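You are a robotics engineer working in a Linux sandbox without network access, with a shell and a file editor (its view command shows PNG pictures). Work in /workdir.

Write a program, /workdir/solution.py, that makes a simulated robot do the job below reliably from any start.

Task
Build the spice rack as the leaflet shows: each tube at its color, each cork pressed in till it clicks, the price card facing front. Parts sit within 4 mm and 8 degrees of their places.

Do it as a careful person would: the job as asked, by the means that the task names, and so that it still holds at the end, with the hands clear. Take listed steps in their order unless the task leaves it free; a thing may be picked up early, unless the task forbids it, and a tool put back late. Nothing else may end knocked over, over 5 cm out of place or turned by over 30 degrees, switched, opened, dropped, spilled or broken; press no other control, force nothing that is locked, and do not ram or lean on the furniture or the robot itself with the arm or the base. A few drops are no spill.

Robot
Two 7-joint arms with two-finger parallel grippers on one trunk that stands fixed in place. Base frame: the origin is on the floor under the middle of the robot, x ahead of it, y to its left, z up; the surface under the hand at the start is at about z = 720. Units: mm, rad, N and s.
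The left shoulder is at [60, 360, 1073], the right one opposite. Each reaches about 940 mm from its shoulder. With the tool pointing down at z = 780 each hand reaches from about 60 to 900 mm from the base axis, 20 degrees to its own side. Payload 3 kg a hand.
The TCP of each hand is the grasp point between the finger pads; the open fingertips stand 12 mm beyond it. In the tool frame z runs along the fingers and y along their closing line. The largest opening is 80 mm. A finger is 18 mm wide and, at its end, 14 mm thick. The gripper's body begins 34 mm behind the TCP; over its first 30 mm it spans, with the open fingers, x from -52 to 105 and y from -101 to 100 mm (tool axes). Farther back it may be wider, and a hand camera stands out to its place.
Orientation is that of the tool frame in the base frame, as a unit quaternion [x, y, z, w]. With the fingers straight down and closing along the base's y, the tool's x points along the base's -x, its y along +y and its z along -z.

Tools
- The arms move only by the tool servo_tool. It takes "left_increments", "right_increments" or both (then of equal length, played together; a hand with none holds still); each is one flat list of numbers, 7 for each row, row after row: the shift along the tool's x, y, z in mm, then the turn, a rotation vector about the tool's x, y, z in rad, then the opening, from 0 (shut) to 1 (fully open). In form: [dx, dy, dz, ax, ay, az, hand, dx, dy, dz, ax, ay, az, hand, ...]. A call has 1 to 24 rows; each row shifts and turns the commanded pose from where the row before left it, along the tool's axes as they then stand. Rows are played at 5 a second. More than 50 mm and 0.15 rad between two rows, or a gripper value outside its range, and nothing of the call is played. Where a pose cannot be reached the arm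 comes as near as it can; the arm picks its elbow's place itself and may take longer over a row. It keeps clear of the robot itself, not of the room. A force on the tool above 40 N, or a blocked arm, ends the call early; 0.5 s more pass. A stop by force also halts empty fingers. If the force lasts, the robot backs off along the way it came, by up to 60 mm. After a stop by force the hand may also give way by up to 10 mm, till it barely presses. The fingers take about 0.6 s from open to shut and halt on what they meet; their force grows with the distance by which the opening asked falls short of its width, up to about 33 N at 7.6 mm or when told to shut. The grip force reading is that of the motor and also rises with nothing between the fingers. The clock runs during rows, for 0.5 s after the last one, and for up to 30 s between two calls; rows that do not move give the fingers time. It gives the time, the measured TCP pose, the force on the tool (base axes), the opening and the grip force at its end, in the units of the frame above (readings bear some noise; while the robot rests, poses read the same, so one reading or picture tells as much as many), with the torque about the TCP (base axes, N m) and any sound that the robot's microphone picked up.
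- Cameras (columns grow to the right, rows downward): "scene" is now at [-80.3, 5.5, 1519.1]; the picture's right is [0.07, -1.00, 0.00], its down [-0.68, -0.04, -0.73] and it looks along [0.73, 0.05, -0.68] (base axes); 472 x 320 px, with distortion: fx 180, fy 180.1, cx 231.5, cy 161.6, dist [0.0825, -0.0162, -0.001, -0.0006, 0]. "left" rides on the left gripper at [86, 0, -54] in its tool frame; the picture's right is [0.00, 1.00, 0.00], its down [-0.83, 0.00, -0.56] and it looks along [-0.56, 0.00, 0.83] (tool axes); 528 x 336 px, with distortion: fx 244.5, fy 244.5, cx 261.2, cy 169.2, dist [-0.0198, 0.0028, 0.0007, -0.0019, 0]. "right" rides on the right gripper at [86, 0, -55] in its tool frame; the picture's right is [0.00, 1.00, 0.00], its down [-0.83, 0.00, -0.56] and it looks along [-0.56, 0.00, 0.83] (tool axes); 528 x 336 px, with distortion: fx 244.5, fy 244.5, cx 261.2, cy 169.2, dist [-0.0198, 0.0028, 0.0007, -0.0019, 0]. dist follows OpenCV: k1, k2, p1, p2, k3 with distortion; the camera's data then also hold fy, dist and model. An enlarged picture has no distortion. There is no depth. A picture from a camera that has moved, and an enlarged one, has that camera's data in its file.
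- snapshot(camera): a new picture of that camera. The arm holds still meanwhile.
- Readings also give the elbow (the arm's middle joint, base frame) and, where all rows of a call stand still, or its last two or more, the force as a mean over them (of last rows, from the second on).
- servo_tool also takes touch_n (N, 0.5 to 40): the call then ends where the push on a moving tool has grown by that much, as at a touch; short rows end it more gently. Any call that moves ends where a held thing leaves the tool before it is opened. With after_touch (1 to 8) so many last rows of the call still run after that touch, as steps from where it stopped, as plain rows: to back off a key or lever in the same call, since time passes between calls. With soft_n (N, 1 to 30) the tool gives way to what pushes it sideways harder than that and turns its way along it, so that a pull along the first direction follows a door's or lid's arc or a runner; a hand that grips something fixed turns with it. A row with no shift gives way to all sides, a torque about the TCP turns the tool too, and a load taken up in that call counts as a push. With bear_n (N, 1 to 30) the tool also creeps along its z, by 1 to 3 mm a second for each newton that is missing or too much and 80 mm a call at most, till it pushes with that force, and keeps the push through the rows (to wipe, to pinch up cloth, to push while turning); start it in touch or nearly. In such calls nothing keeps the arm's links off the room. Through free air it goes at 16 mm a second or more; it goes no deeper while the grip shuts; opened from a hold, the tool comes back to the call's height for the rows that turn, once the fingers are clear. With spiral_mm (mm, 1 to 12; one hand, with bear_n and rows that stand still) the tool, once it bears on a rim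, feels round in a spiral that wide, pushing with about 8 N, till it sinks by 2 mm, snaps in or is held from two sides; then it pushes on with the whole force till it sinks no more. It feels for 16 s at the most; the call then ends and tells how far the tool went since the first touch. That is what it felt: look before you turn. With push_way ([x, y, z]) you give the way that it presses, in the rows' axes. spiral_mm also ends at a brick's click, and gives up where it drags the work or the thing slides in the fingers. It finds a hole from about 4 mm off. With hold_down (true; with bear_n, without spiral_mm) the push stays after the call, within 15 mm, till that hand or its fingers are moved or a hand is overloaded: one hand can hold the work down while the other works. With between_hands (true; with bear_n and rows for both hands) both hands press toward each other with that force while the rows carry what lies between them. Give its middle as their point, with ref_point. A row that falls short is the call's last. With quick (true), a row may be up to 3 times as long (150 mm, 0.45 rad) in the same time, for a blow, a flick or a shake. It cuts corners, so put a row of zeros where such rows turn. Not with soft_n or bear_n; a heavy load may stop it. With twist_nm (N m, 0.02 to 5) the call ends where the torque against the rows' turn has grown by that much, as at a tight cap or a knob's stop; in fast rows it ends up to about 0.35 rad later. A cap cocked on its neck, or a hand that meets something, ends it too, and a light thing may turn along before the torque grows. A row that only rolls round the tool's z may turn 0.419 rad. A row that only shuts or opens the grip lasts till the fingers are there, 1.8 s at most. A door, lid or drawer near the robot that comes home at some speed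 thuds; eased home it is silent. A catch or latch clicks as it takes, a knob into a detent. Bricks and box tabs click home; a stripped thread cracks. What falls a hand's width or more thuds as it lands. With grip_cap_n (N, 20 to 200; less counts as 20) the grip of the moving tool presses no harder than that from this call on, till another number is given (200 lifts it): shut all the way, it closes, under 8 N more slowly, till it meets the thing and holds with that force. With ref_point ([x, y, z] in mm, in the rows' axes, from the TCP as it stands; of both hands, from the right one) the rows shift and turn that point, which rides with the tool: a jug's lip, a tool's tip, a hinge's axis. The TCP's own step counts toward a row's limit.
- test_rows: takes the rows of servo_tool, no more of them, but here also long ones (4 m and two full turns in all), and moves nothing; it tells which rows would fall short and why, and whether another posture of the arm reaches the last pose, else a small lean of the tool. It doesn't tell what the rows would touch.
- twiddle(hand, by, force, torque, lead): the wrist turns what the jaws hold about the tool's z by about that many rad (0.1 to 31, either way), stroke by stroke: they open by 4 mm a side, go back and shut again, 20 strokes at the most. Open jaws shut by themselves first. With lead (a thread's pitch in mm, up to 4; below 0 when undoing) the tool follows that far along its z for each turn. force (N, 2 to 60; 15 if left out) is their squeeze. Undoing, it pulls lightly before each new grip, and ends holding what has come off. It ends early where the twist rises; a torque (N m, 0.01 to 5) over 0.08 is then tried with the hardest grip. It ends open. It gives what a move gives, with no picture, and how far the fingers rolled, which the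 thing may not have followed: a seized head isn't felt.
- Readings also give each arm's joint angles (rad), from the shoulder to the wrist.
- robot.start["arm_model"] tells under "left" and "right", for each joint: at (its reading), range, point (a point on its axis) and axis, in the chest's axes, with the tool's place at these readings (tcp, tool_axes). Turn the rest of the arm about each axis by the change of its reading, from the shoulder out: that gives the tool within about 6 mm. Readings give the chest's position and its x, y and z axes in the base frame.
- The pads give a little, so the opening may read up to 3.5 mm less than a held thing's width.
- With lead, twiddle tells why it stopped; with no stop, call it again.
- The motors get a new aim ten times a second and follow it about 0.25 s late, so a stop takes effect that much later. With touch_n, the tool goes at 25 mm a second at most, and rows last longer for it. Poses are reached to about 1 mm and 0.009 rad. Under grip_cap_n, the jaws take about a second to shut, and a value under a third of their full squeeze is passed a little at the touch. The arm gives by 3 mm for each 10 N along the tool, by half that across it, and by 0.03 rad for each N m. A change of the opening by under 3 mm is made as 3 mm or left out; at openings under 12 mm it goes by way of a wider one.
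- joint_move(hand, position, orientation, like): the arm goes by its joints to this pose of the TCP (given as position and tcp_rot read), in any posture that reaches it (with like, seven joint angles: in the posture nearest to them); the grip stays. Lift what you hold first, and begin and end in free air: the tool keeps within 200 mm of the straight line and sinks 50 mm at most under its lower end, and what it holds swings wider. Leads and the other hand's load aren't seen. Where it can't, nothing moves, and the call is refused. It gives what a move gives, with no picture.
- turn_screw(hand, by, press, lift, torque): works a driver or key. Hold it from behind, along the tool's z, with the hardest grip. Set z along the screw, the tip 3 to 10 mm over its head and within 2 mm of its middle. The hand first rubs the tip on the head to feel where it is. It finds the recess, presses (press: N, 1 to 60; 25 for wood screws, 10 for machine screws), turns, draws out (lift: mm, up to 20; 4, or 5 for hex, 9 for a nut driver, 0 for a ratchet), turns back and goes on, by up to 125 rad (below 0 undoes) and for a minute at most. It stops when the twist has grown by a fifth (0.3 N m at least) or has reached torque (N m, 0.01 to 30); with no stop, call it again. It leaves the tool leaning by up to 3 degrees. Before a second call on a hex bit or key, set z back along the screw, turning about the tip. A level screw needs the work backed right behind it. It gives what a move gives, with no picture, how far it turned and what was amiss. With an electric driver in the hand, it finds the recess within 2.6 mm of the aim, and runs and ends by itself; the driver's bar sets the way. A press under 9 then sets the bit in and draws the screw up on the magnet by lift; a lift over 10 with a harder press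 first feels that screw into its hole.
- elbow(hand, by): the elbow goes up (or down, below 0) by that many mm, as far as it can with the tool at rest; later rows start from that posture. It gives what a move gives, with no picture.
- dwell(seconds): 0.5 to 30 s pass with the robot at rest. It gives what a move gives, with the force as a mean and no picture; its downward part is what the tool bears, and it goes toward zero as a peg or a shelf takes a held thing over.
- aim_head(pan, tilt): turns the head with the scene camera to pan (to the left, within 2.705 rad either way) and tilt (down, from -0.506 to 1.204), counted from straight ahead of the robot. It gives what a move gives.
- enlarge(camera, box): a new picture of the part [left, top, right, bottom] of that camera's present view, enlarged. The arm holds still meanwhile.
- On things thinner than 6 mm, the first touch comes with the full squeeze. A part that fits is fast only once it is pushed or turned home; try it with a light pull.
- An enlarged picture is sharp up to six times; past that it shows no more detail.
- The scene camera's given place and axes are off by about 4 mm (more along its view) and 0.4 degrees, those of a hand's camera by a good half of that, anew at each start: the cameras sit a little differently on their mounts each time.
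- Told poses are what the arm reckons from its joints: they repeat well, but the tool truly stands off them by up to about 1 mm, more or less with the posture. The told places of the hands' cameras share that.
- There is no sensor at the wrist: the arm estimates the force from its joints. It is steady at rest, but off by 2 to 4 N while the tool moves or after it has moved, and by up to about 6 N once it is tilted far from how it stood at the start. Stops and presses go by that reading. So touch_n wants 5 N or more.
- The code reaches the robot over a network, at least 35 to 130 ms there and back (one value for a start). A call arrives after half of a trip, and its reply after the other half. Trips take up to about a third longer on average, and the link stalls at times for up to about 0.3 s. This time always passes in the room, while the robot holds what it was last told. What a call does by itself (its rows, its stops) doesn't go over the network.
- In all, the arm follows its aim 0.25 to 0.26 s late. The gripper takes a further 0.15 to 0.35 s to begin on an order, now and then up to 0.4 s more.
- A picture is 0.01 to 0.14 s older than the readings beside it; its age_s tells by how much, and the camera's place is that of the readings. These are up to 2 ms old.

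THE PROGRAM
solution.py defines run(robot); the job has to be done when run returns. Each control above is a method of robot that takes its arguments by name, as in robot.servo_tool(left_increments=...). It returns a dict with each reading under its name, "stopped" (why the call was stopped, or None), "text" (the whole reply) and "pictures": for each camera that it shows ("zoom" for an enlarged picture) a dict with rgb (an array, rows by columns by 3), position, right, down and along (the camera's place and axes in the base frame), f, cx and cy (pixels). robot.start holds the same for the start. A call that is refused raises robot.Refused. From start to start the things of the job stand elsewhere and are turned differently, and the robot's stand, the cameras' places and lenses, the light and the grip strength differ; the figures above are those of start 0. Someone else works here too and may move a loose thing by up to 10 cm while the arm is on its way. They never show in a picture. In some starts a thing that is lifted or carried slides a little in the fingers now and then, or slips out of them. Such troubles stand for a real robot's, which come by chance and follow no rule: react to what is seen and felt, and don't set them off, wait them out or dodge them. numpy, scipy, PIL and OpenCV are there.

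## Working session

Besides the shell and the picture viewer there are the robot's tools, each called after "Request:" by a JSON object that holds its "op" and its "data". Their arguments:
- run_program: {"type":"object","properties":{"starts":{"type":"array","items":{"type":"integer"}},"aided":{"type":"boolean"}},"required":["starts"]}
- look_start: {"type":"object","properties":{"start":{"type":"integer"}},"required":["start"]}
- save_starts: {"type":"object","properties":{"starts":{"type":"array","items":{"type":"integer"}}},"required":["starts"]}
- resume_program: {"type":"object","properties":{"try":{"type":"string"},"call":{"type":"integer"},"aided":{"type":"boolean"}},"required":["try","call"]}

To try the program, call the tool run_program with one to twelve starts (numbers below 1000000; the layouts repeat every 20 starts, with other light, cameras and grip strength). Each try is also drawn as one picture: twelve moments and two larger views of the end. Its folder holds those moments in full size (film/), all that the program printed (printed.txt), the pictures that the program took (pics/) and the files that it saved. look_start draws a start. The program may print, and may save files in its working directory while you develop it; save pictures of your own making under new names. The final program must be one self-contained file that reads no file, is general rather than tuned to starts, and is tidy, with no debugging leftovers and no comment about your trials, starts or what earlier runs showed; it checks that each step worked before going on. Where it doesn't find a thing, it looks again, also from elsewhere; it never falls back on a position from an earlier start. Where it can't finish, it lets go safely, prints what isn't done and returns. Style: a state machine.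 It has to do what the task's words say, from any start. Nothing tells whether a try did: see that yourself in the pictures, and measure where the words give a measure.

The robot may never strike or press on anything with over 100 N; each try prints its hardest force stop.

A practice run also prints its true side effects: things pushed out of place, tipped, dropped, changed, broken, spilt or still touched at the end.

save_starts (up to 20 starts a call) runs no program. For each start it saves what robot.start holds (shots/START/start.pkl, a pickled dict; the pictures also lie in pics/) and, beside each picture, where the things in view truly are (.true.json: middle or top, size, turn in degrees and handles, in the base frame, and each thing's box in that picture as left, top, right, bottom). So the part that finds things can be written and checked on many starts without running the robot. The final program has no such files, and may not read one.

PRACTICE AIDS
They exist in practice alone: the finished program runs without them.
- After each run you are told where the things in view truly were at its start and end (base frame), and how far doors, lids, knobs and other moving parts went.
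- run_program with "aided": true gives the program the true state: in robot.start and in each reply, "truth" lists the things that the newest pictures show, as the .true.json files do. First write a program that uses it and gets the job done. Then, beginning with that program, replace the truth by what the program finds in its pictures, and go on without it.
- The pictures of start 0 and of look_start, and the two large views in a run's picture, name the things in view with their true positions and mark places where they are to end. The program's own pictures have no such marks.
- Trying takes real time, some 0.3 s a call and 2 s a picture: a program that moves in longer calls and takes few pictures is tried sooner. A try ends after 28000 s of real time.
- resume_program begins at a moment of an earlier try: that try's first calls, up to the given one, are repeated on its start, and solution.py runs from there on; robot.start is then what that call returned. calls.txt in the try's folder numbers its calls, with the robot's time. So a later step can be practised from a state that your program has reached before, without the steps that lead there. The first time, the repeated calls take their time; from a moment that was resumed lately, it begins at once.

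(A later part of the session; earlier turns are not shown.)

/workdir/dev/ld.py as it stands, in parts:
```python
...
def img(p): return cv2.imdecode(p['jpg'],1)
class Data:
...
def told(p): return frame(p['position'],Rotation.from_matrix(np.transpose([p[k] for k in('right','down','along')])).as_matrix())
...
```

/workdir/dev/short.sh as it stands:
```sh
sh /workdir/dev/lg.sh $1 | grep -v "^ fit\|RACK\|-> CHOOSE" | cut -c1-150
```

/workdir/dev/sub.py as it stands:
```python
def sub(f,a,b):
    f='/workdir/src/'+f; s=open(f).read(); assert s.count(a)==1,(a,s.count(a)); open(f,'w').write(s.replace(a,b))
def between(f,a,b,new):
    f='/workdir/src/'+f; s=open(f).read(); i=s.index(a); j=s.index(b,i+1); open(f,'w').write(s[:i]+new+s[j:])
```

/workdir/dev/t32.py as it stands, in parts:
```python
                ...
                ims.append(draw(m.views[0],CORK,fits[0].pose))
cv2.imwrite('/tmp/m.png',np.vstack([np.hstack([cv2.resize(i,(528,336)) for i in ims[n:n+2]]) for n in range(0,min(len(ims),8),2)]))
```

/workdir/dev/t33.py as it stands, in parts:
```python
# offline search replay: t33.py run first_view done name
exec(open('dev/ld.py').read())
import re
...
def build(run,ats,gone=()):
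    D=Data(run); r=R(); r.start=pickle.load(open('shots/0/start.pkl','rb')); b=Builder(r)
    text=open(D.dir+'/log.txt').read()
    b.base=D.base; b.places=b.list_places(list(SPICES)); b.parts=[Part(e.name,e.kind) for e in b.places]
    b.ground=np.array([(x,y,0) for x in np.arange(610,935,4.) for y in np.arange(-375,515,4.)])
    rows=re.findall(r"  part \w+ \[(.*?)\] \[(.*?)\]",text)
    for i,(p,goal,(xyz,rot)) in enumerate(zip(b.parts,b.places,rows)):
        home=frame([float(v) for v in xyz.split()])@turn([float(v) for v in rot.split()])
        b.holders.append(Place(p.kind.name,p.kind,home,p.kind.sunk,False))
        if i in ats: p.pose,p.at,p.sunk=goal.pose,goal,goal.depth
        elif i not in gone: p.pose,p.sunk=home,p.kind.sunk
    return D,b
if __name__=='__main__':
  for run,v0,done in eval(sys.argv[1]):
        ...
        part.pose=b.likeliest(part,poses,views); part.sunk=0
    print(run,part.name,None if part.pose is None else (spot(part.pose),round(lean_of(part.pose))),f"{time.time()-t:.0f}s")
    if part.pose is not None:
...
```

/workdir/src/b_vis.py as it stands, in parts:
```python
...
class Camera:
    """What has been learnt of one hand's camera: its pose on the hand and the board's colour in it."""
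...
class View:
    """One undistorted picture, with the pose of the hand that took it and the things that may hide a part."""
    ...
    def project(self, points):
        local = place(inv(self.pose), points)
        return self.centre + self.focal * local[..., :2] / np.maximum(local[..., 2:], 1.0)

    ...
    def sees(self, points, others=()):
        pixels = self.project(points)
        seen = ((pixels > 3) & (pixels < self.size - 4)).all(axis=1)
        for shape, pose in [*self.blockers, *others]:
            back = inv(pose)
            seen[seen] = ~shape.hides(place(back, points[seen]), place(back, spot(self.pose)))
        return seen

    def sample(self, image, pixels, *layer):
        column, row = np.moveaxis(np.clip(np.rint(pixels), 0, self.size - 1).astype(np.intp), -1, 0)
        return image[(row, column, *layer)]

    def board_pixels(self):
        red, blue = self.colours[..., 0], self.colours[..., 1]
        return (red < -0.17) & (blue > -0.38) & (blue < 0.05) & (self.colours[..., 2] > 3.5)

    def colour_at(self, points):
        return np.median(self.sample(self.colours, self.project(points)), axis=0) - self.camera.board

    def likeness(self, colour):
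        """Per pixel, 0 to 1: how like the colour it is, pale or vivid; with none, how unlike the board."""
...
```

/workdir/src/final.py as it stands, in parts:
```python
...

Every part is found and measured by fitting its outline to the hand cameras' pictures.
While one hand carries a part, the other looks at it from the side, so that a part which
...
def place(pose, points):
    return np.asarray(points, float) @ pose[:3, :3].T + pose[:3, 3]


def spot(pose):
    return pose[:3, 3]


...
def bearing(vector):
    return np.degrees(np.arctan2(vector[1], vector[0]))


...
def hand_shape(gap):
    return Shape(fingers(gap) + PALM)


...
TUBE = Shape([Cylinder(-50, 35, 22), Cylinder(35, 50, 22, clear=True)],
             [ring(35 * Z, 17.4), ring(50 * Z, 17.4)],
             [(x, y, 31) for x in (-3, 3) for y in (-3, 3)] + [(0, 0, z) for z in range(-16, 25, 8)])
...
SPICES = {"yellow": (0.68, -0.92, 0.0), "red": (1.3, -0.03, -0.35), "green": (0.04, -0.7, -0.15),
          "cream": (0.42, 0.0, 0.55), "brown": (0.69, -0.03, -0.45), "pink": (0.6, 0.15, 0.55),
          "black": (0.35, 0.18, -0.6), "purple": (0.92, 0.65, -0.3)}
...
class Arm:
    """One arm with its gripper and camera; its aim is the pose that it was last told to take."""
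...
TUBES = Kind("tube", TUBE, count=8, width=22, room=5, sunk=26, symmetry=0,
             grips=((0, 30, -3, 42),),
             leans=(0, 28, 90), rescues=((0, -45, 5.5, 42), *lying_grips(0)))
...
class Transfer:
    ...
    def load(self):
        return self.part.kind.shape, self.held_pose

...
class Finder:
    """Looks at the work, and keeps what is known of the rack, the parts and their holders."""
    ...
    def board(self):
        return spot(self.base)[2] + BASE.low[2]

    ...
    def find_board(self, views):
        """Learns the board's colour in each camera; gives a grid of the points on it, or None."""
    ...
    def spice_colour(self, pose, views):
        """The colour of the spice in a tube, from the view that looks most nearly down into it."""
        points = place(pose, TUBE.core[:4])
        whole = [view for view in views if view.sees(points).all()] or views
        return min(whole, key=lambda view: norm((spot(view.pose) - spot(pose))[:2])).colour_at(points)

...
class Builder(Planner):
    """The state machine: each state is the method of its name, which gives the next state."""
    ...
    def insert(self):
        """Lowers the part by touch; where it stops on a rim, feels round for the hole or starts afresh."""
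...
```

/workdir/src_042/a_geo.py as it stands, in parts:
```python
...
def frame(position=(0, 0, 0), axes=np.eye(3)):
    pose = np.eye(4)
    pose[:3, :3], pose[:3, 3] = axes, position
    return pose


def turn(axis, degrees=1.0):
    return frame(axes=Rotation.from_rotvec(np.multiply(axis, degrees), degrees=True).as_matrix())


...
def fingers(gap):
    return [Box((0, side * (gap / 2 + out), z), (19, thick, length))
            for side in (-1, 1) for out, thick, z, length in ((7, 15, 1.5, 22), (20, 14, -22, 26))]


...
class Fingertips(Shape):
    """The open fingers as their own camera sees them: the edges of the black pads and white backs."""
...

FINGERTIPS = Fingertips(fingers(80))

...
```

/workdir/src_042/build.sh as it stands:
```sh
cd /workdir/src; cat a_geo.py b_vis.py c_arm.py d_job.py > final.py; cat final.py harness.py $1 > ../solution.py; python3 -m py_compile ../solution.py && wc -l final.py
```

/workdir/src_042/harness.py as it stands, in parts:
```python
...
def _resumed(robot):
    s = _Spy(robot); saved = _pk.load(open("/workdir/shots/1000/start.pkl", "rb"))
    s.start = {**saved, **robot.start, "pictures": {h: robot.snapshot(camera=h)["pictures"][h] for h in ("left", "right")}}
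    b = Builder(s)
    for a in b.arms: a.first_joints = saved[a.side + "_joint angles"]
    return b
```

```bash
cd /workdir && cat > dev/cast.py <<'EOF'
exec(open('dev/ld.py').read())
import os
rows=[];ims={}
for d in sorted(glob.glob('shots/*')):
    st=pickle.load(open(d+'/start.pkl','rb'))
    class L: readings=st
    for side in('left','right'):
        a=Arm(L,side); v=a.lens; rgb=np.asarray(st['pictures'][side]['rgb'])
        pads=place(a.pose,[(9,s*y,z) for s in(-1,1) for y in (43,45,47) for z in (-2,1,4,7)])
        backs=place(a.pose,[(9,s*y,z) for s in(-1,1) for y in (51,52,53) for z in (-2,1,4,7)])
        pad=np.median(v.sample(v.colours,v.project(pads)),axis=0); back=np.median(v.sample(v.colours,v.project(backs)),axis=0)
        pts=np.array([(x,y,729) for x in (625,635,645) for y in range(-360,500,10)]+[(x,y,729) for x in (900,915) for y in range(-360,500,10)],float)
        ok=v.sees(pts); board=np.median(v.sample(v.colours,v.project(pts[ok])),axis=0) if ok.sum()>20 else np.full(3,np.nan)
        rows.append((d[6:],side[0],*pad,*back,*board,*np.median(v.colours.reshape(-1,3),axis=0),(rgb>=254).any(axis=2).mean())); ims[d[6:],side[0]]=rgb
A=np.array([r[2:] for r in rows],float); pickle.dump((rows,ims),open('/tmp/cast.pkl','wb'))
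for n,c in (('pad',A[:,0:3]),('back',A[:,3:6]),('board',A[:,6:9]),('board-pad',A[:,6:9]-A[:,0:3]),('board-back',A[:,6:9]-A[:,3:6]),('clip',A[:,12:])):
    print(n,np.isfinite(c[:,0]).sum()); print(np.nanpercentile(c,[0,2,10,50,90,98,100],axis=0).T)
o=np.argsort(-norm(A[:,3:5]-np.median(A[:,3:5],axis=0),axis=1))[:12]
for i in o: print(rows[i][:2],A[i])
sel=list(o[:8])+list(np.argsort(A[:,5])[:2])+list(np.argsort(-A[:,12])[:2])
T=[cv2.putText(cv2.resize(ims[rows[i][:2]][...,::-1],(330,210)),' '.join(rows[i][:2]),(4,16),0,.5,(255,0,0),2) for i in sel]
cv2.imwrite('/tmp/m.png',np.vstack([np.hstack(T[i:i+4]) for i in range(0,12,4)]))
EOF
python3 dev/cast.py
```

```text
pad 200
[[-0.13 -0.09 -0.05  0.    0.06  0.09  0.38]
 [-0.29 -0.09 -0.06 -0.01  0.04  0.07  0.1 ]
 [ 3.52  3.69  3.8   3.97  4.15  4.38  4.96]]
back 200
[[-0.12 -0.1  -0.06 -0.01  0.04  0.11  0.33]
 [-0.28 -0.17 -0.06 -0.01  0.04  0.07  0.1 ]
 [ 3.89  4.33  4.76  5.07  5.26  5.36  5.56]]
board 200
[[-0.45 -0.39 -0.36 -0.32 -0.22 -0.04  0.04]
 [-0.48 -0.28 -0.25 -0.21 -0.16 -0.08 -0.08]
 [ 3.97  4.26  4.33  4.47  4.63  4.76  5.  ]]
board-pad 200
[[-0.36 -0.34 -0.34 -0.32 -0.26 -0.06 -0.02]
 [-0.24 -0.23 -0.22 -0.2  -0.17 -0.11 -0.04]
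 [-0.45  0.13  0.37  0.51  0.66  0.76  0.9 ]]
board-back 200
[[-0.42 -0.37 -0.33 -0.3  -0.25 -0.04 -0.  ]
 [-0.23 -0.23 -0.22 -0.2  -0.15 -0.05  0.06]
 [-1.01 -0.81 -0.74 -0.59 -0.27 -0.02  0.58]]
clip 200
[[0.   0.   0.   0.   0.02 0.13 0.35]]
('115', 'l') [ 0.38 -0.29  4.03  0.33 -0.28  5.09  0.04 -0.48  4.45  0.38 -0.34  4.67  0.13]
('1029', 'r') [ 0.02 -0.05  4.04  0.11 -0.22  4.92 -0.26 -0.18  4.76  0.05 -0.12  4.88  0.  ]
('1006', 'r') [ 0.03 -0.03  3.92  0.12 -0.19  5.03 -0.19 -0.14  4.67  0.09 -0.13  4.75  0.  ]
('2024', 'r') [ 0.05 -0.01  4.    0.14 -0.15  5.07 -0.28 -0.21  4.65  0.04 -0.21  4.87  0.  ]
('1', 'l') [ 0.08 -0.07  4.12  0.14 -0.13  4.33 -0.22 -0.26  4.42  0.12 -0.13  4.67  0.01]
('15', 'l') [ 0.01 -0.03  4.02 -0.04 -0.19  4.81 -0.08 -0.14  4.56  0.07 -0.09  4.92  0.12]
('1025', 'r') [-0.05  0.03  3.94  0.03 -0.17  4.84 -0.35 -0.19  4.4   0.   -0.07  4.56  0.  ]
('0', 'l') [-0.1   0.1   4.19 -0.1   0.1   5.22 -0.41 -0.11  4.59 -0.07  0.05  4.94  0.  ]
('2020', 'r') [ 0.06 -0.04  4.15  0.05 -0.13  4.76 -0.26 -0.23  4.33  0.08 -0.11  4.54  0.  ]
('1003', 'l') [-0.13  0.09  3.89 -0.12  0.08  5.15 -0.45 -0.13  4.44 -0.08  0.03  4.83  0.  ]
('2030', 'r') [ 0.12 -0.14  3.63  0.08 -0.11  4.77 -0.2  -0.29  4.51  0.11 -0.3   4.59  0.  ]
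('1014', 'r') [ 0.07 -0.09  3.75  0.04 -0.13  4.59 -0.21 -0.23  4.51  0.12 -0.16  4.58  0.  ]
```

View /tmp/m.png

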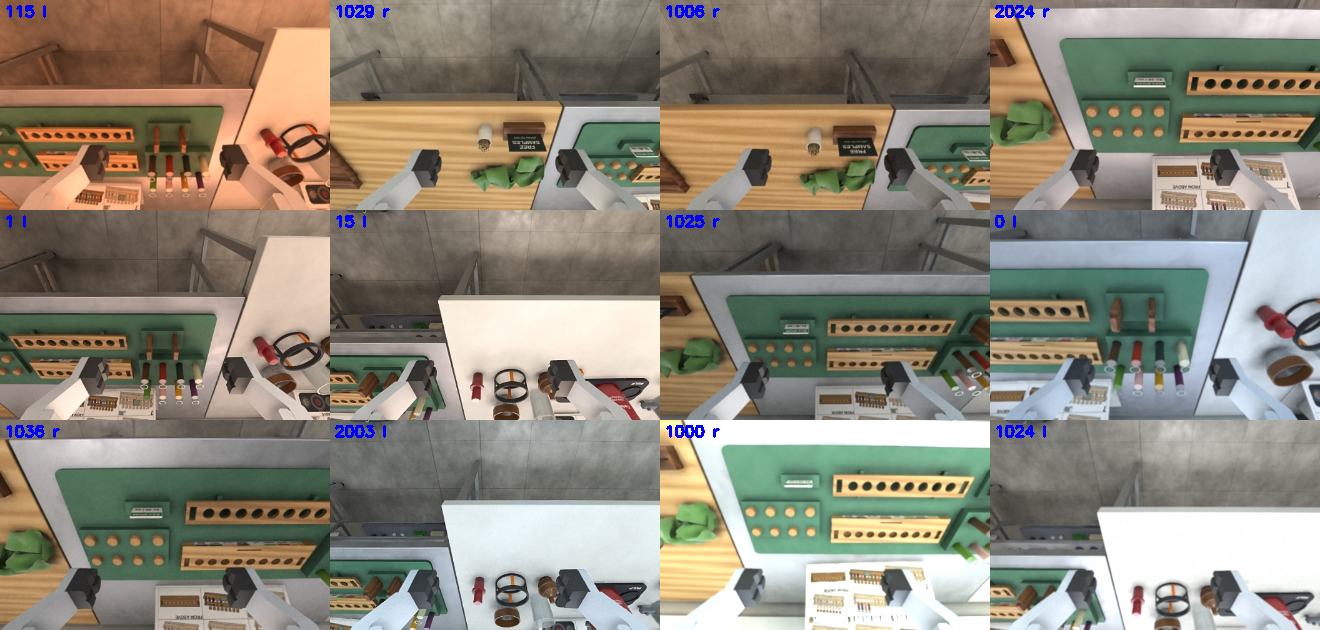

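```bash
cd /workdir && ls -d runs/*start1000* runs/*start10[0-3][0-9] 2>/dev/null | tr '\n' ' '; cat > dev/cast2.py <<'EOF'
import glob,pickle,cv2,numpy as np
np.set_printoptions(precision=2,suppress=True,linewidth=200)
R=[];I={}
for d in sorted(glob.glob('shots/*')):
    st=pickle.load(open(d+'/start.pkl','rb'))
    for s in('left','right','scene'):
        rgb=np.asarray(st['pictures'][s]['rgb']); g=rgb.astype(np.float32).mean(axis=2)
        lap=cv2.filter2D(g,-1,np.array([[1,-2,1],[-2,4,-2],[1,-2,1]],np.float32))/6
        noise=np.median(abs(lap))*1.48
        e1=np.hypot(cv2.Sobel(g,5,1,0),cv2.Sobel(g,5,0,1)); gb=cv2.GaussianBlur(g,(0,0),1.5); e2=np.hypot(cv2.Sobel(gb,5,1,0),cv2.Sobel(gb,5,0,1))
        sharp=np.percentile(e1,99.5)/np.percentile(e2,99.5)
        c=np.log(rgb.reshape(-1,3).mean(axis=0))
        R.append((d[6:],s,noise,sharp,np.median(g),np.percentile(g,1),c[0]-c[1],c[2]-c[1])); I[d[6:],s]=rgb
sel=[]
for grp in (('left','right'),('scene',)):
    r=[x for x in R if x[1] in grp]; A=np.array([x[2:] for x in r])
    print(grp); 
    for k,n in enumerate(('noise','sharp','median','black','r','b')):
        o=np.argsort(A[:,k]); print(' ',n,np.percentile(A[:,k],[0,2,10,50,90,98,100]),[r[i][0]+r[i][1][0] for i in o[:2]],[r[i][0]+r[i][1][0] for i in o[-2:]])
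    sel+=[r[i][:2] for i in (A[:,0].argmax(),A[:,1].argmin(),A[:,2].argmin(),A[:,2].argmax(),A[:,3].argmax(),A[:,4].argmin())]
T=[cv2.putText(cv2.resize(I[k][...,::-1],(396,252)),' '.join(k),(4,16),0,.5,(255,0,0),2) for k in sel]
cv2.imwrite('/tmp/m.png',np.vstack([np.hstack(T[i:i+3]) for i in range(0,12,3)]))
EOF
python3 dev/cast2.py
```

```text
('left', 'right')
  noise [0.33 0.33 0.41 0.58 1.07 1.15 1.23] ['1000r', '18r'] ['2017l', '1009r']
  sharp [1.57 1.6  1.7  1.94 2.18 2.31 2.39] ['1009l', '2034l'] ['2023r', '1024r']
  median [ 67.67  89.66  94.97 109.   129.73 151.07 196.  ] ['2023l', '7r'] ['2036l', '1000r']
  black [16.   24.32 27.63 34.   41.   47.71 58.  ] ['2023l', '2010r'] ['1024l', '1000r']
  r [-0.11 -0.06 -0.03  0.01  0.08  0.13  0.35] ['1003l', '0l'] ['1014r', '115l']
  b [-0.36 -0.22 -0.19 -0.12 -0.05 -0.01  0.02] ['115l', '2030r'] ['1003l', '0l']
('scene',)
  noise [0.41 0.41 0.49 0.7  1.07 1.23 1.32] ['2009s', '10s'] ['1016s', '2015s']
  sharp [1.81 1.84 1.89 2.11 2.23 2.29 2.3 ] ['7s', '2012s'] ['1022s', '2017s']
  median [130.67 133.95 143.63 158.33 182.37 194.01 202.67] ['1027s', '2003s'] ['15s', '1006s']
  black [28.67 31.33 33.33 39.83 46.7  48.69 52.  ] ['2s', '2007s'] ['2012s', '1006s']
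  r [-0.03 -0.02 -0.01  0.03  0.07  0.08  0.1 ] ['0s', '1011s'] ['1009s', '2004s']
  b [-0.12 -0.09 -0.07 -0.04 -0.01  0.01  0.04] ['2000s', '115s'] ['2008s', '0s']
```

View /tmp/m.png

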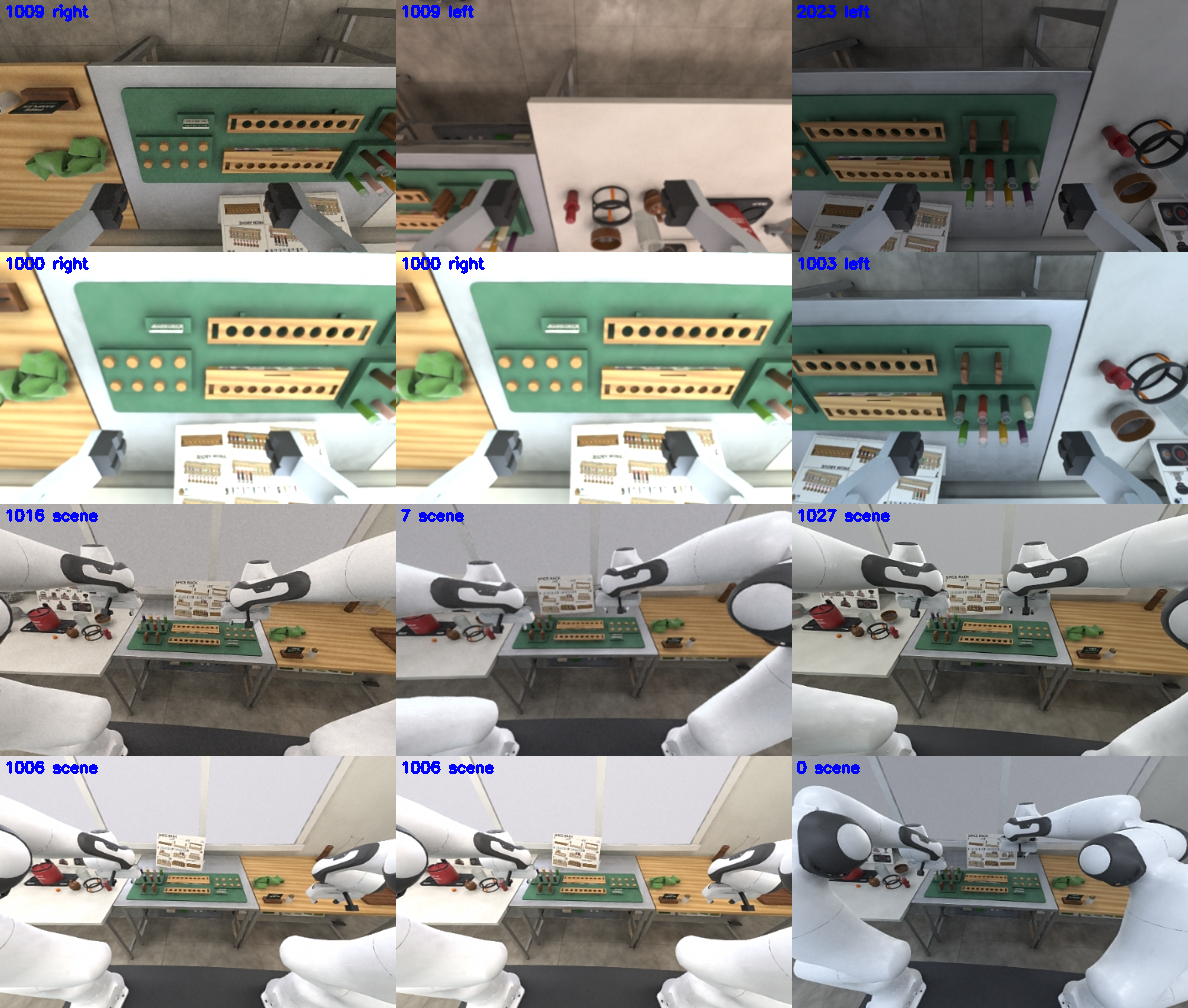

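```bash
cd /workdir && cat > /tmp/e5.py <<'EOF'
import sys; sys.path.insert(0,'/workdir/dev')
from sub import *
between('b_vis.py','    def board_pixels(self):','    def colour_at(','''    def board_pixels(self):
        """The pixels that are green like the board, judged against the grey pads for the camera's cast."""
        pads = self.sample(self.colours, self.project(place(self.hand, FINGERTIPS.core)))
        grey = np.median(pads[pads[:, 2] <= np.percentile(pads[:, 2], 40)], axis=0)
        red, blue, brightness = np.moveaxis(self.colours - grey, 2, 0)
        return (red < -0.17) & (blue > -0.38) & (blue < 0.05) & (brightness > -0.4)

''')
sub('a_geo.py','FINGERTIPS = Fingertips(fingers(80))','''FINGERTIPS = Fingertips(fingers(80), core=[(9, side * y, z) for side in (-1, 1)
                                           for y in range(40, 50) for z in range(-4, 9)])''')
EOF
python3 /tmp/e5.py; sh src/build.sh; cat > dev/cast3.py <<'EOF'
exec(open('dev/ld.py').read())
import os
out=[];ims=[]
def test(name,v):
    pads=v.sample(v.colours,v.project(place(v.hand,FINGERTIPS.core))); grey=np.median(pads[pads[:,2]<=np.percentile(pads[:,2],40)],axis=0)
    class F: pass
    g=Finder.find_board(F,[v])
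    out.append((name,*(v.camera.board-grey),*grey,*g.min(axis=0)[:2],*g.max(axis=0)[:2]) if g is not None else (name,*[np.nan]*10))
for d in sorted(glob.glob('shots/*')):
    st=pickle.load(open(d+'/start.pkl','rb'))
    class L: readings=st
    for side in('left','right'): test(d[6:]+side[0],Arm(L,side).lens)
def report():
    A=np.array([o[1:] for o in out]); print(len(A),'not found',[o[0] for o in out if np.isnan(o[1])][:60]); print(np.nanpercentile(A,[0,2,50,98,100],axis=0).T)
report(); out=[]
import json
for d in sorted(glob.glob('runs/03[78]*')+glob.glob('runs/04[03]*')):
    st=None
    for f in sorted(glob.glob(d+'/pics/*zoom.json'))[:2]:
        p=json.load(open(f)); p['rgb']=cv2.imread(f[:-4]+'png')[...,::-1]
        cam=told(p); M=frame((86,0,-54))@turn((-26.8,-26.8,87.08))
        test(d[5:]+f[-13:-10],View(p,Camera(M),cam@inv(M)))
report()
EOF
python3 dev/cast3.py
```

```text
1617 final.py
200 not found ['1001l', '1004l', '1009l', '1024l', '1030l', '1032l', '1036l', '1038l', '14l', '15l', '2003l', '2019l', '2024l', '2025l', '2033l', '2034l', '2038l', '3l']
[[  -0.37   -0.36   -0.33   -0.3    -0.27]
 [  -0.24   -0.23   -0.2    -0.17   -0.16]
 [   0.21    0.32    0.53    0.79    0.86]
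 [  -0.13   -0.09    0.      0.1     0.38]
 [  -0.29   -0.09   -0.01    0.07    0.1 ]
 [   3.47    3.61    3.91    4.17    4.46]
 [ 580.74  582.72  589.58  595.35  596.93]
 [-361.4  -358.07 -345.3    13.63  135.47]
 [ 786.56  894.17  912.51  921.84  925.7 ]
 [ -71.53   35.77  451.17  489.9   496.17]]
44 not found []
[[  -0.37   -0.37   -0.34   -0.3    -0.3 ]
 [  -0.22   -0.22   -0.2    -0.17   -0.17]
 [   0.48    0.5     0.63    0.8     0.9 ]
 [  -0.09   -0.08   -0.      0.12    0.39]
 [  -0.3    -0.13   -0.02    0.04    0.07]
 [   3.36    3.45    3.8     4.02    4.03]
 [ 581.95  582.72  588.63  592.52  593.07]
 [-353.29 -351.67 -346.12 -332.99 -331.43]
 [ 902.74  905.5   912.69  921.92  925.07]
 [ 369.82  374.92  437.    490.95  492.44]]
```

Request:
{"op": "run_program", "data": {"starts": [115,1000,2023,1009], "aided": true}}

```text
start 115: the program ran to its end; ended at 849 s after 529 calls; force stops 0; side effects: none; picture: runs/046_start115/film.png
truly, at the start (base frame, mm): dark rack end middle [672.0, 305.0, 767.0], turned -90.0 degrees; dark rack end middle [672.0, 375.0, 767.0], turned -90.0 degrees; holed rack rail middle [677.0, 70.0, 745.0], turned -90.0 degrees; yellow turmeric tube middle [857.0, 393.0, 779.0], turned -90.0 degrees; red paprika tube middle [767.0, 341.0, 779.0], turned -90.0 degrees; green matcha tube middle [857.0, 289.0, 779.0], turned -90.0 degrees; cream garlic tube middle [767.0, 445.0, 779.0], turned -90.0 degrees; brown cacao tube middle [767.0, 289.0, 779.0], turned -90.0 degrees; pink rock salt tube middle [857.0, 341.0, 779.0], turned -90.0 degrees; black nigella tube middle [767.0, 393.0, 779.0], turned -90.0 degrees; purple beet tube middle [857.0, 445.0, 779.0], turned -90.0 degrees; spice price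 card middle [667.0, -175.0, 754.0], turned -90.0 degrees; cork stopper middle [747.0, -155.0, 744.0], turned 90.0 degrees; cork stopper middle [747.0, -207.0, 744.0], turned 90.0 degrees; cork stopper middle [747.0, -259.0, 744.0], turned 90.0 degrees; cork stopper middle [747.0, -311.0, 744.0], turned 90.0 degrees
truly, at the end (base frame, mm): dark rack end middle [824.0, -82.0, 772.0], turned -90.0 degrees; dark rack end middle [825.0, 222.0, 772.0], turned -90.0 degrees; holed rack rail middle [825.0, 70.0, 801.0], turned -90.0 degrees; yellow turmeric tube middle [824.0, 190.0, 785.0], turned -146.0 degrees; red paprika tube middle [824.0, 156.0, 785.0], turned -144.0 degrees; green matcha tube middle [824.0, 122.0, 785.0], turned -136.0 degrees; cream garlic tube middle [825.0, 86.0, 785.0], turned -152.0 degrees; brown cacao tube middle [825.0, 53.0, 785.0], turned -140.0 degrees; pink rock salt tube middle [824.0, 19.0, 785.0], turned -144.0 degrees; black nigella tube middle [823.0, -16.0, 785.0], turned -148.0 degrees; purple beet tube middle [825.0, -49.0, 785.0], turned -152.0 degrees; spice price card middle [782.0, 71.0, 760.0], turned -90.0 degrees; cork stopper middle [824.0, 190.0, 837.0], turned 63.0 degrees; cork stopper middle [824.0, 122.0, 837.0], turned 87.0 degrees; cork stopper middle [825.0, 53.0, 837.0], turned 136.0 degrees; cork stopper middle [824.0, -16.0, 837.0], turned 140.0 degrees
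the rack is built

start 1000: the program ran to its end; ended at 845 s after 529 calls; force stops 0; side effects: none; picture: runs/046_start1000/film.png
truly, at the start (base frame, mm): dark rack end middle [672.0, 305.0, 767.0], turned -90.0 degrees; dark rack end middle [672.0, 375.0, 767.0], turned -90.0 degrees; holed rack rail middle [677.0, 70.0, 745.0], turned -90.0 degrees; yellow turmeric tube middle [857.0, 393.0, 779.0], turned -90.0 degrees; red paprika tube middle [767.0, 341.0, 779.0], turned -90.0 degrees; green matcha tube middle [857.0, 289.0, 779.0], turned -90.0 degrees; cream garlic tube middle [767.0, 445.0, 779.0], turned -90.0 degrees; brown cacao tube middle [767.0, 289.0, 779.0], turned -90.0 degrees; pink rock salt tube middle [857.0, 341.0, 779.0], turned -90.0 degrees; black nigella tube middle [767.0, 393.0, 779.0], turned -90.0 degrees; purple beet tube middle [857.0, 445.0, 779.0], turned -90.0 degrees; spice price card middle [667.0, -175.0, 754.0], turned -90.0 degrees; cork stopper middle [747.0, -155.0, 744.0], turned 90.0 degrees; cork stopper middle [747.0, -207.0, 744.0], turned 90.0 degrees; cork stopper middle [747.0, -259.0, 744.0], turned 90.0 degrees; cork stopper middle [747.0, -311.0, 744.0], turned 90.0 degrees
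truly, at the end (base frame, mm): dark rack end middle [825.0, -81.0, 772.0], turned -90.0 degrees; dark rack end middle [825.0, 222.0, 772.0], turned -90.0 degrees; holed rack rail middle [825.0, 70.0, 801.0], turned -90.0 degrees; yellow turmeric tube middle [824.0, 190.0, 785.0], turned -146.0 degrees; red paprika tube middle [824.0, 155.0, 785.0], turned -143.0 degrees; green matcha tube middle [824.0, 122.0, 785.0], turned -139.0 degrees; cream garlic tube middle [825.0, 87.0, 785.0], turned -152.0 degrees; brown cacao tube middle [824.0, 52.0, 785.0], turned -138.0 degrees; pink rock salt tube middle [824.0, 18.0, 785.0], turned -146.0 degrees; black nigella tube middle [825.0, -15.0, 785.0], turned -150.0 degrees; purple beet tube middle [825.0, -50.0, 785.0], turned -152.0 degrees; spice price card middle [781.0, 69.0, 760.0], turned -90.0 degrees; cork stopper middle [824.0, 190.0, 837.0], turned 64.0 degrees; cork stopper middle [824.0, 122.0, 837.0], turned 84.0 degrees; cork stopper middle [824.0, 52.0, 837.0], turned 136.0 degrees; cork stopper middle [825.0, -15.0, 837.0], turned 138.0 degrees
the rack is built

start 2023: the program ran to its end; ended at 899 s after 552 calls; force stops 0; side effects: none; picture: runs/046_start2023/film.png
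truly, at the start (base frame, mm): dark rack end middle [672.0, 305.0, 767.0], turned -90.0 degrees; dark rack end middle [672.0, 375.0, 767.0], turned -90.0 degrees; holed rack rail middle [677.0, 70.0, 745.0], turned -90.0 degrees; yellow turmeric tube middle [857.0, 393.0, 779.0], turned -90.0 degrees; red paprika tube middle [767.0, 341.0, 779.0], turned -90.0 degrees; green matcha tube middle [857.0, 289.0, 779.0], turned -90.0 degrees; cream garlic tube middle [767.0, 445.0, 779.0], turned -90.0 degrees; brown cacao tube middle [767.0, 289.0, 779.0], turned -90.0 degrees; pink rock salt tube middle [857.0, 341.0, 779.0], turned -90.0 degrees; black nigella tube middle [767.0, 393.0, 779.0], turned -90.0 degrees; purple beet tube middle [857.0, 445.0, 779.0], turned -90.0 degrees; spice price card middle [667.0, -175.0, 754.0], turned -90.0 degrees; cork stopper middle [747.0, -155.0, 744.0], turned 90.0 degrees; cork stopper middle [747.0, -207.0, 744.0], turned 90.0 degrees; cork stopper middle [747.0, -259.0, 744.0], turned 90.0 degrees; cork stopper middle [747.0, -311.0, 744.0], turned 90.0 degrees
truly, at the end (base frame, mm): dark rack end middle [824.0, -82.0, 772.0], turned -90.0 degrees; dark rack end middle [824.0, 223.0, 772.0], turned -90.0 degrees; holed rack rail middle [825.0, 71.0, 801.0], turned -90.0 degrees; yellow turmeric tube middle [824.0, 190.0, 785.0], turned -146.0 degrees; red paprika tube middle [823.0, 156.0, 785.0], turned -142.0 degrees; green matcha tube middle [824.0, 122.0, 785.0], turned -139.0 degrees; cream garlic tube middle [825.0, 87.0, 785.0], turned -151.0 degrees; brown cacao tube middle [825.0, 53.0, 785.0], turned -139.0 degrees; pink rock salt tube middle [823.0, 19.0, 785.0], turned -145.0 degrees; black nigella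 tube middle [825.0, -15.0, 785.0], turned -150.0 degrees; purple beet tube middle [824.0, -49.0, 785.0], turned -157.0 degrees; spice price card middle [782.0, 71.0, 760.0], turned -90.0 degrees; cork stopper middle [824.0, 190.0, 837.0], turned 66.0 degrees; cork stopper middle [825.0, 87.0, 837.0], turned 130.0 degrees; cork stopper middle [824.0, 19.0, 837.0], turned 135.0 degrees; cork stopper middle [824.0, -49.0, 837.0], turned 137.0 degrees
carry: stopped in row 4 (left hand): the held thing left the tool; the commanded pose is now the measured one
the rack is built

start 1009: the program ran to its end; ended at 893 s after 551 calls; force stops 0; side effects: none; picture: runs/046_start1009/film.png
truly, at the start (base frame, mm): dark rack end middle [672.0, 305.0, 767.0], turned -90.0 degrees; dark rack end middle [672.0, 375.0, 767.0], turned -90.0 degrees; holed rack rail middle [677.0, 70.0, 745.0], turned -90.0 degrees; yellow turmeric tube middle [857.0, 393.0, 779.0], turned -90.0 degrees; red paprika tube middle [767.0, 341.0, 779.0], turned -90.0 degrees; green matcha tube middle [857.0, 289.0, 779.0], turned -90.0 degrees; cream garlic tube middle [767.0, 445.0, 779.0], turned -90.0 degrees; brown cacao tube middle [767.0, 289.0, 779.0], turned -90.0 degrees; pink rock salt tube middle [857.0, 341.0, 779.0], turned -90.0 degrees; black nigella tube middle [767.0, 393.0, 779.0], turned -90.0 degrees; purple beet tube middle [857.0, 445.0, 779.0], turned -90.0 degrees; spice price card middle [667.0, -175.0, 754.0], turned -90.0 degrees; cork stopper middle [747.0, -155.0, 744.0], turned 90.0 degrees; cork stopper middle [747.0, -207.0, 744.0], turned 90.0 degrees; cork stopper middle [747.0, -259.0, 744.0], turned 90.0 degrees; cork stopper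 middle [747.0, -311.0, 744.0], turned 90.0 degrees
truly, at the end (base frame, mm): dark rack end middle [825.0, -82.0, 772.0], turned -90.0 degrees; dark rack end middle [825.0, 223.0, 772.0], turned -90.0 degrees; holed rack rail middle [825.0, 71.0, 801.0], turned -90.0 degrees; yellow turmeric tube middle [824.0, 190.0, 785.0], turned -148.0 degrees; red paprika tube middle [824.0, 156.0, 785.0], turned -144.0 degrees; green matcha tube middle [824.0, 122.0, 785.0], turned -137.0 degrees; cream garlic tube middle [825.0, 87.0, 785.0], turned -152.0 degrees; brown cacao tube middle [825.0, 53.0, 785.0], turned -141.0 degrees; pink rock salt tube middle [824.0, 19.0, 785.0], turned -146.0 degrees; black nigella tube middle [824.0, -15.0, 785.0], turned -153.0 degrees; purple beet tube middle [825.0, -49.0, 785.0], turned -152.0 degrees; spice price card middle [784.0, 71.0, 760.0], turned -90.0 degrees; cork stopper middle [824.0, 190.0, 837.0], turned 76.0 degrees; cork stopper middle [825.0, 87.0, 837.0], turned 134.0 degrees; cork stopper middle [824.0, 19.0, 837.0], turned 136.0 degrees; cork stopper middle [825.0, -49.0, 837.0], turned 139.0 degrees
carry: stopped in row 5 (right hand): the held thing left the tool; the commanded pose is now the measured one
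the rack is built
```

```bash
cd /workdir && python3 dev/sm.py 046 2>/dev/null | cut -c1-200; python3 - <<'EOF'
import pickle,glob,numpy as np,collections
for r in sorted(glob.glob('/workdir/runs/046*')):
    d=pickle.load(open(r+'/data.pkl','rb'))
    print(r[-9:],[(t['centre'],t['tilt']) for p in d['pics'][-2:] for t in p['truth'] if 'card' in t['name']][:1],end=' ')
    best={}
    for f in d['fits']:
        k=(f['state'],f['shape'],tuple(f['views'])); best[k]=max(best.get(k,0),f['score'])
    m=collections.defaultdict(list)
    for (s,sh,v),sc in best.items():
        if s not in('search','survey'): m[s[:3]+sh[:4]].append(sc)
    print(' '.join(f"{k} {min(v):.2f}" for k,v in sorted(m.items())))
EOF
cat > dev/t34.py <<'EOF'
# offline survey under camera faults
exec(open('dev/ld.py').read())
class R: pass
T=dict(yellow=(857,393),red=(767,341),green=(857,289),cream=(767,445),brown=(767,289),pink=(857,341),black=(767,393),purple=(857,445))
_nc=name_colours; GAPS=[]
def name_colours(colours,names):
    out=_nc(colours,names); c,k=np.reshape(colours,(-1,3)),np.array([SPICES[n] for n in out]); d=c[:,None]-k
    if len(c)>4: d[...,2]-=np.median(c[:,2])-np.median(k[:,2])
    C=norm(d*(1,1,.5),axis=2); n=len(c)
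    g=[(C[i,j]+C[j,i]-C[i,i]-C[j,j],out[i],out[j]) for i in range(n) for j in range(i)]
    if g: GAPS.append("%.2f %s/%s"%min(g))
    return out
def survey(run,faults):
    D=Data(run); r=R(); r.start=pickle.load(open('shots/0/start.pkl','rb')); b=Builder(r); it=iter(D.pics); GAPS.clear()
    for a in b.arms:
        p=next(p for p in D.pics if p['side']==a.side); a.camera.mount=inv(p['hands'][a.side=='right'][1])@told(p); a.travel=lambda *x:None
    def look(arm,*x):
        p=next(it); assert p['side']==arm.side and p['state']=='survey'
        rgb=np.clip(img(p)[...,::-1]*np.array(faults.get(arm.side[0],(1,1,1))),0,255).round()
        return View(dict(p,rgb=rgb),arm.camera,p['hands'][arm.side=='right'][1],[(hand_shape(g),P) for g,P in p['hands']])
    b.look=look; t=time.time()
    try: s=b.survey()
    except Exception as e: print(run,faults,'EXC',repr(e)); return
    bad=[p.name+('?' if p.pose is None else '!') for p in b.parts if p.pose is None or (p.name in T and norm(spot(p.pose)[:2]-T[p.name])>4)]
    order=[round(spot(p.pose)[1]) for p in b.places if p.kind is TUBES]
    card=b.parts[-1].pose
    print(run,faults,s.name,spot(b.base) if b.base is not None else None,'labels ok' if order==sorted(order,reverse=True) else order,bad,GAPS,'card',None if card is None else round(bearing(card[:3,0])),f"{time.time()-t:.0f}s",flush=True)
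if __name__=='__main__':
    for run,f in eval(sys.argv[1]): survey(run,f)
EOF
(python3 dev/t34.py "[(r,{}) for r in ('046_start115','046_start1000')]" & python3 dev/t34.py "[(r,{}) for r in ('046_start2023','046_start1009')]"; wait)
```

```text
046_start1000
endl y-83 #29: h(-1,17,40) spiral[0.2,1.1,-9.3] in0.5 
corkr y-158 #347: h(-5,13,30) spiral[0.3,3.5,-9.8] in0.6 
cardr y69 #497: #507 UNWIND right [-0.012, -0.201, 0.075 h(-10,12,48) spiral[-1.4,0.6,-11.9] in1.6 end 843.6 calls 529
046_start1009
corkr y87 #387: THUD TROUBLE carry stopped in row 5 (right hand): the held thing left the tool; the commanded pose is now the measu RACK0.3 search -> CHOOSE call 419 
cardr y70 #522: #532 UNWIND right [0.244, -0.201, -0.175 h(-13,20,42) in-0.1 end 892.3 calls 551
046_start115
corkr y-156 #343: h(-4,11,43) spiral[2.7,2.5,-2.4] in2.6 
cardr y70 #498: #508 UNWIND right [0.244, -0.201, -0.178 h(-8,15,42) in0.4 end 847.9 calls 529
046_start2023
raill y71 #73: TROUBLE carry stopped in row 4 (left hand): the held thing left the tool; the commanded pose is now the measur RACK0.1 search -> CHOOSE call 105 
cardr y71 #522: #532 UNWIND right [0.23, -0.202, -0.162, h(-8,14,42) in0.5 end 897.8 calls 552
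start1000 [([781.0, 69.0, 760.0], 3)] aliBASE 0.67 aliCARD 0.87 aliCORK 0.49 aliEND 0.72 aliRAIL 0.66 aliTUBE 0.42 insBASE 0.63 insCARD 0.89 insCORK 0.54 locCARD 0.70 locCORK 0.65 locEND 0.87 locRAIL 0.87 locTUBE 0.45 verCARD 0.70 verCORK 0.65 verEND 0.65 verRAIL 0.73 verTUBE 0.44
start1009 [([784.0, 71.0, 760.0], 4)] aliBASE 0.61 aliCARD 0.82 aliCORK 0.53 aliEND 0.72 aliRAIL 0.77 aliTUBE 0.48 insBASE 0.58 insCARD 0.91 insCORK 0.55 locCARD 0.87 locCORK 0.64 locEND 0.79 locRAIL 0.84 locTUBE 0.43 verCARD 0.88 verCORK 0.58 verEND 0.63 verRAIL 0.79 verTUBE 0.46
_start115 [([782.0, 71.0, 760.0], 0)] aliBASE 0.64 aliCARD 0.93 aliCORK 0.56 aliEND 0.70 aliRAIL 0.73 aliTUBE 0.49 insBASE 0.62 insCARD 0.93 insCORK 0.59 locCARD 0.75 locCORK 0.69 locEND 0.79 locRAIL 0.86 locTUBE 0.46 verCARD 0.91 verCORK 0.68 verEND 0.66 verRAIL 0.76 verTUBE 0.56
start2023 [([782.0, 71.0, 760.0], 0)] aliBASE 0.65 aliCARD 0.93 aliCORK 0.58 aliEND 0.73 aliRAIL 0.80 aliTUBE 0.48 insBASE 0.65 insCARD 0.94 insCORK 0.61 locCARD 0.88 locCORK 0.69 locEND 0.83 locRAIL 0.86 locTUBE 0.45 verCARD 0.90 verCORK 0.67 verEND 0.65 verRAIL 0.80 verTUBE 0.55
046_start2023 {} CHOOSE [811.66  70.57 737.71] labels ok [] ['0.39 pink/cream', '0.34 cream/pink'] card 0 24s
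046_start115 {} CHOOSE [812.13  69.95 737.58] labels ok [] ['0.39 pink/cream', '0.18 cream/pink'] card 0 25s
046_start1009 {} CHOOSE [812.02  69.84 737.54] labels ok [] ['0.37 pink/cream', '0.32 black/brown'] card 0 28s
046_start1000 {} CHOOSE [811.87  69.12 739.29] labels ok [] ['0.36 pink/cream', '0.27 cream/pink'] card 0 28s
```

```bash
cd /workdir && F="[(1.7,1.7,1.7),(.55,.55,.55),(1.42,1,.74),(.7,1,1.38),(.85,1.2,.85),(1.2,.85,1.2),(1.3,1,1.3),(1.9,1.9,1.9)]"; (python3 dev/t34.py "[('046_start1009',{'l':f}) for f in $F]" > /tmp/a1.txt & python3 dev/t34.py "[('040_start41',{'r':f}) for f in $F]" > /tmp/a2.txt; wait); cat /tmp/a1.txt /tmp/a2.txt
```

```text
046_start1009 {'l': (1.7, 1.7, 1.7)} CHOOSE [811.93  69.54 738.45] labels ok [] ['0.38 pink/cream', '0.05 cream/pink'] card 0 24s
046_start1009 {'l': (0.55, 0.55, 0.55)} CHOOSE [812.    69.83 737.55] labels ok [] ['0.36 pink/cream', '0.29 cream/pink'] card 0 25s
046_start1009 {'l': (1.42, 1, 0.74)} CHOOSE [812.02  69.85 737.55] labels ok [] ['0.38 pink/cream', '0.12 cream/pink'] card 0 26s
046_start1009 {'l': (0.7, 1, 1.38)} CHOOSE [812.04  69.85 737.51] labels ok [] ['0.37 pink/cream', '0.29 cream/pink'] card 0 25s
046_start1009 {'l': (0.85, 1.2, 0.85)} CHOOSE [812.02  69.84 737.54] labels ok [] ['0.37 pink/cream', '0.31 cream/pink'] card 0 27s
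046_start1009 {'l': (1.2, 0.85, 1.2)} CHOOSE [812.02  69.85 737.54] labels ok [] ['0.38 pink/cream', '0.29 cream/pink'] card 0 26s
046_start1009 {'l': (1.3, 1, 1.3)} CHOOSE [812.04  69.85 737.52] labels ok [] ['0.38 pink/cream', '0.20 cream/pink'] card 0 23s
046_start1009 {'l': (1.9, 1.9, 1.9)} CHOOSE [811.94  69.52 738.49] labels ok [] ['0.38 pink/cream', '0.01 cream/pink'] card 0 23s
040_start41 {'r': (1.7, 1.7, 1.7)} CHOOSE [811.45  69.77 738.  ] labels ok [] ['0.39 pink/cream', '0.28 cream/pink'] card 0 26s
040_start41 {'r': (0.55, 0.55, 0.55)} CHOOSE [811.43  69.79 738.06] labels ok [] ['0.38 pink/cream', '0.28 cream/pink'] card 0 26s
040_start41 {'r': (1.42, 1, 0.74)} CHOOSE [811.43  69.79 738.06] labels ok [] ['0.39 pink/cream', '0.28 cream/pink'] card 0 27s
040_start41 {'r': (0.7, 1, 1.38)} CHOOSE [811.45  69.78 738.03] labels ok [] ['0.39 pink/cream', '0.28 cream/pink'] card 0 26s
040_start41 {'r': (0.85, 1.2, 0.85)} CHOOSE [811.43  69.79 738.05] labels ok [] ['0.39 pink/cream', '0.28 cream/pink'] card 0 25s
040_start41 {'r': (1.2, 0.85, 1.2)} CHOOSE [811.43  69.79 738.06] labels ok [] ['0.39 pink/cream', '0.28 cream/pink'] card 0 24s
040_start41 {'r': (1.3, 1, 1.3)} CHOOSE [811.43  69.79 738.06] labels ok [] ['0.39 pink/cream', '0.28 cream/pink'] card 0 26s
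040_start41 {'r': (1.9, 1.9, 1.9)} CHOOSE [811.45  69.78 738.02] labels ok ['cork?', 'cork?', 'cork?', 'cork?', 'cork?'] ['0.39 pink/cream', '0.28 cream/pink'] card 0 23s
```

```bash
cd /workdir && cat > dev/t35.py <<'EOF'
src=open('dev/t34.py').read().split("if __name__")[0]; exec(src)
def views(D,gain):
    out=[]
    for p in D.pics[6:14]:
        g=np.array(gain if p['side']=='left' else (1,1,1))
        rgb=np.clip(img(p)[...,::-1]*g,0,255).round(); c=D.cams[p['side']]; lg=np.log(g)
        cam=Camera(c.mount,c.board+0.93*np.array([lg[0]-lg[1],lg[2]-lg[1],lg.mean()]))
        v=View(dict(p,rgb=rgb),cam,p['hands'][p['side']=='right'][1],[(hand_shape(g),P) for g,P in p['hands']]); v.rgb=rgb; out.append(v)
    return out
def A(pose,V,others):
    return Finder.spice_colour(None,pose,V)
def B(pose,V,others):
    pts=place(pose,TUBE.core); c=[]
    for v in V:
        q=pts[v.sees(pts,others)]
        if len(q):
            px=v.project(q); ok=v.sample(v.rgb,px).max(axis=1)<250
            c.append((v.sample(v.colours,px)-v.camera.board)[ok])
    return np.median(np.vstack(c),axis=0)
def C(pose,V,others):
    top=place(pose,TUBE.core[:4]); v=min([v for v in V if v.sees(top).all()],key=lambda v:norm((spot(v.pose)-spot(pose))[:2]))
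    return A(pose,V,others) if np.median(v.sample(v.rgb,v.project(top)).max(axis=1))<250 else B(pose,V,others)
for run in sys.argv[1:]:
  D=Data(run); P={n:frame((*T[n],778.5)) for n in T}
  for gain in ((1,1,1),(1.7,1.7,1.7),(2.1,2.1,2.1),(1.45,1,.74),(.7,1,1.4),(.55,.55,.55)):
    if run.endswith('115') and gain!=(1,1,1): continue
    V=views(D,gain); res=[]
    for F in (A,B,C):
        GAPS.clear(); cols=[F(P[n],V,[(TUBE,P[m]) for m in T if m!=n]) for n in T]; names=name_colours(cols,list(T))
        res.append(('' if names==list(T) else 'WRONG ')+GAPS[0])
        if F is B and gain==(1,1,1): Bc=np.array(cols)
    print(run[4:],gain,res)
  print(Bc.T)
EOF
python3 dev/t35.py 046_start1009 046_start115 040_start41 038_start107
```

```text
start1009 (1, 1, 1) ['0.28 black/brown', '0.24 black/brown', '0.28 black/brown']
start1009 (1.7, 1.7, 1.7) ['0.01 pink/cream', '0.09 pink/cream', '0.05 pink/brown']
numpy/_core/fromnumeric.py:3860: RuntimeWarning: Mean of empty slice.
  return _methods._mean(a, axis=axis, dtype=dtype,
numpy/_core/_methods.py:136: RuntimeWarning: invalid value encountered in divide
  ret = um.true_divide(
Traceback (most recent call last):
  File "/workdir/dev/t35.py", line 29, in <module>
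    GAPS.clear(); cols=[F(P[n],V,[(TUBE,P[m]) for m in T if m!=n]) for n in T]; names=name_colours(cols,list(T))
                                                                                      ~~~~~~~~~~~~^^^^^^^^^^^^^^
  File "<string>", line 7, in name_colours
  File "<string>", line 583, in name_colours
ValueError: matrix contains invalid numeric entries
```

```bash
cd /workdir && cat > dev/t36.py <<'EOF'
exec(open('dev/t35.py').read().split("for run in sys")[0])
for run in sys.argv[1:]:
  D=Data(run); P={n:frame((*T[n],778.5)) for n in T}; V=views(D,(1,1,1))
  print(run,'board L',np.exp(D.cams['left'].board[2]).round())
  for n in ('cream','pink'):
    for v in V[:3]:
        pts=place(P[n],TUBE.core); ok=v.sees(pts,[(TUBE,P[m]) for m in T if m!=n]); rgb=v.sample(v.rgb,v.project(pts))
        if ok[:4].all(): print('  ',n,np.median(rgb[:4],axis=0),[rgb[i].astype(int).tolist() for i in (4,6,8) if ok[i]])
EOF
python3 dev/t36.py 046_start1009 040_start41 046_start115; python3 -c "
import pickle,numpy as np
d=pickle.load(open('/workdir/runs/046_start1000/data.pkl','rb')); print({k:np.exp(v[1][2]) for k,v in d['cams'].items()})"
```

```text
046_start1009 board L 81.0
   cream [177.  160.5 131.5] [[99, 94, 70], [116, 106, 80], [161, 147, 117]]
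   cream [198.  178.5 149. ] [[91, 84, 62], [114, 103, 78], [167, 153, 124]]
   pink [221.  160.5 151.5] [[121, 108, 91], [163, 130, 120], [217, 158, 149]]
040_start41 board L 68.0
   cream [163.  154.5 122.5] [[109, 103, 75], [128, 119, 85], [137, 131, 99]]
   cream [152.5 142.  111. ] [[112, 105, 76], [130, 116, 86], [119, 117, 88]]
   pink [175.5 135.  123. ] [[100, 91, 74], [126, 109, 91], [180, 139, 127]]
046_start115 board L 87.0
   cream [241.  163.5 105.5] [[133, 96, 55], [154, 105, 60], [205, 140, 87]]
   cream [254.  190.5 127.5] [[147, 102, 59], [171, 115, 68], [217, 147, 93]]
   pink [255.  161.5 120. ] [[175, 116, 76], [255, 161, 119], [253, 160, 119]]
{'left': np.float32(99.20731), 'right': np.float32(142.57652)}
```

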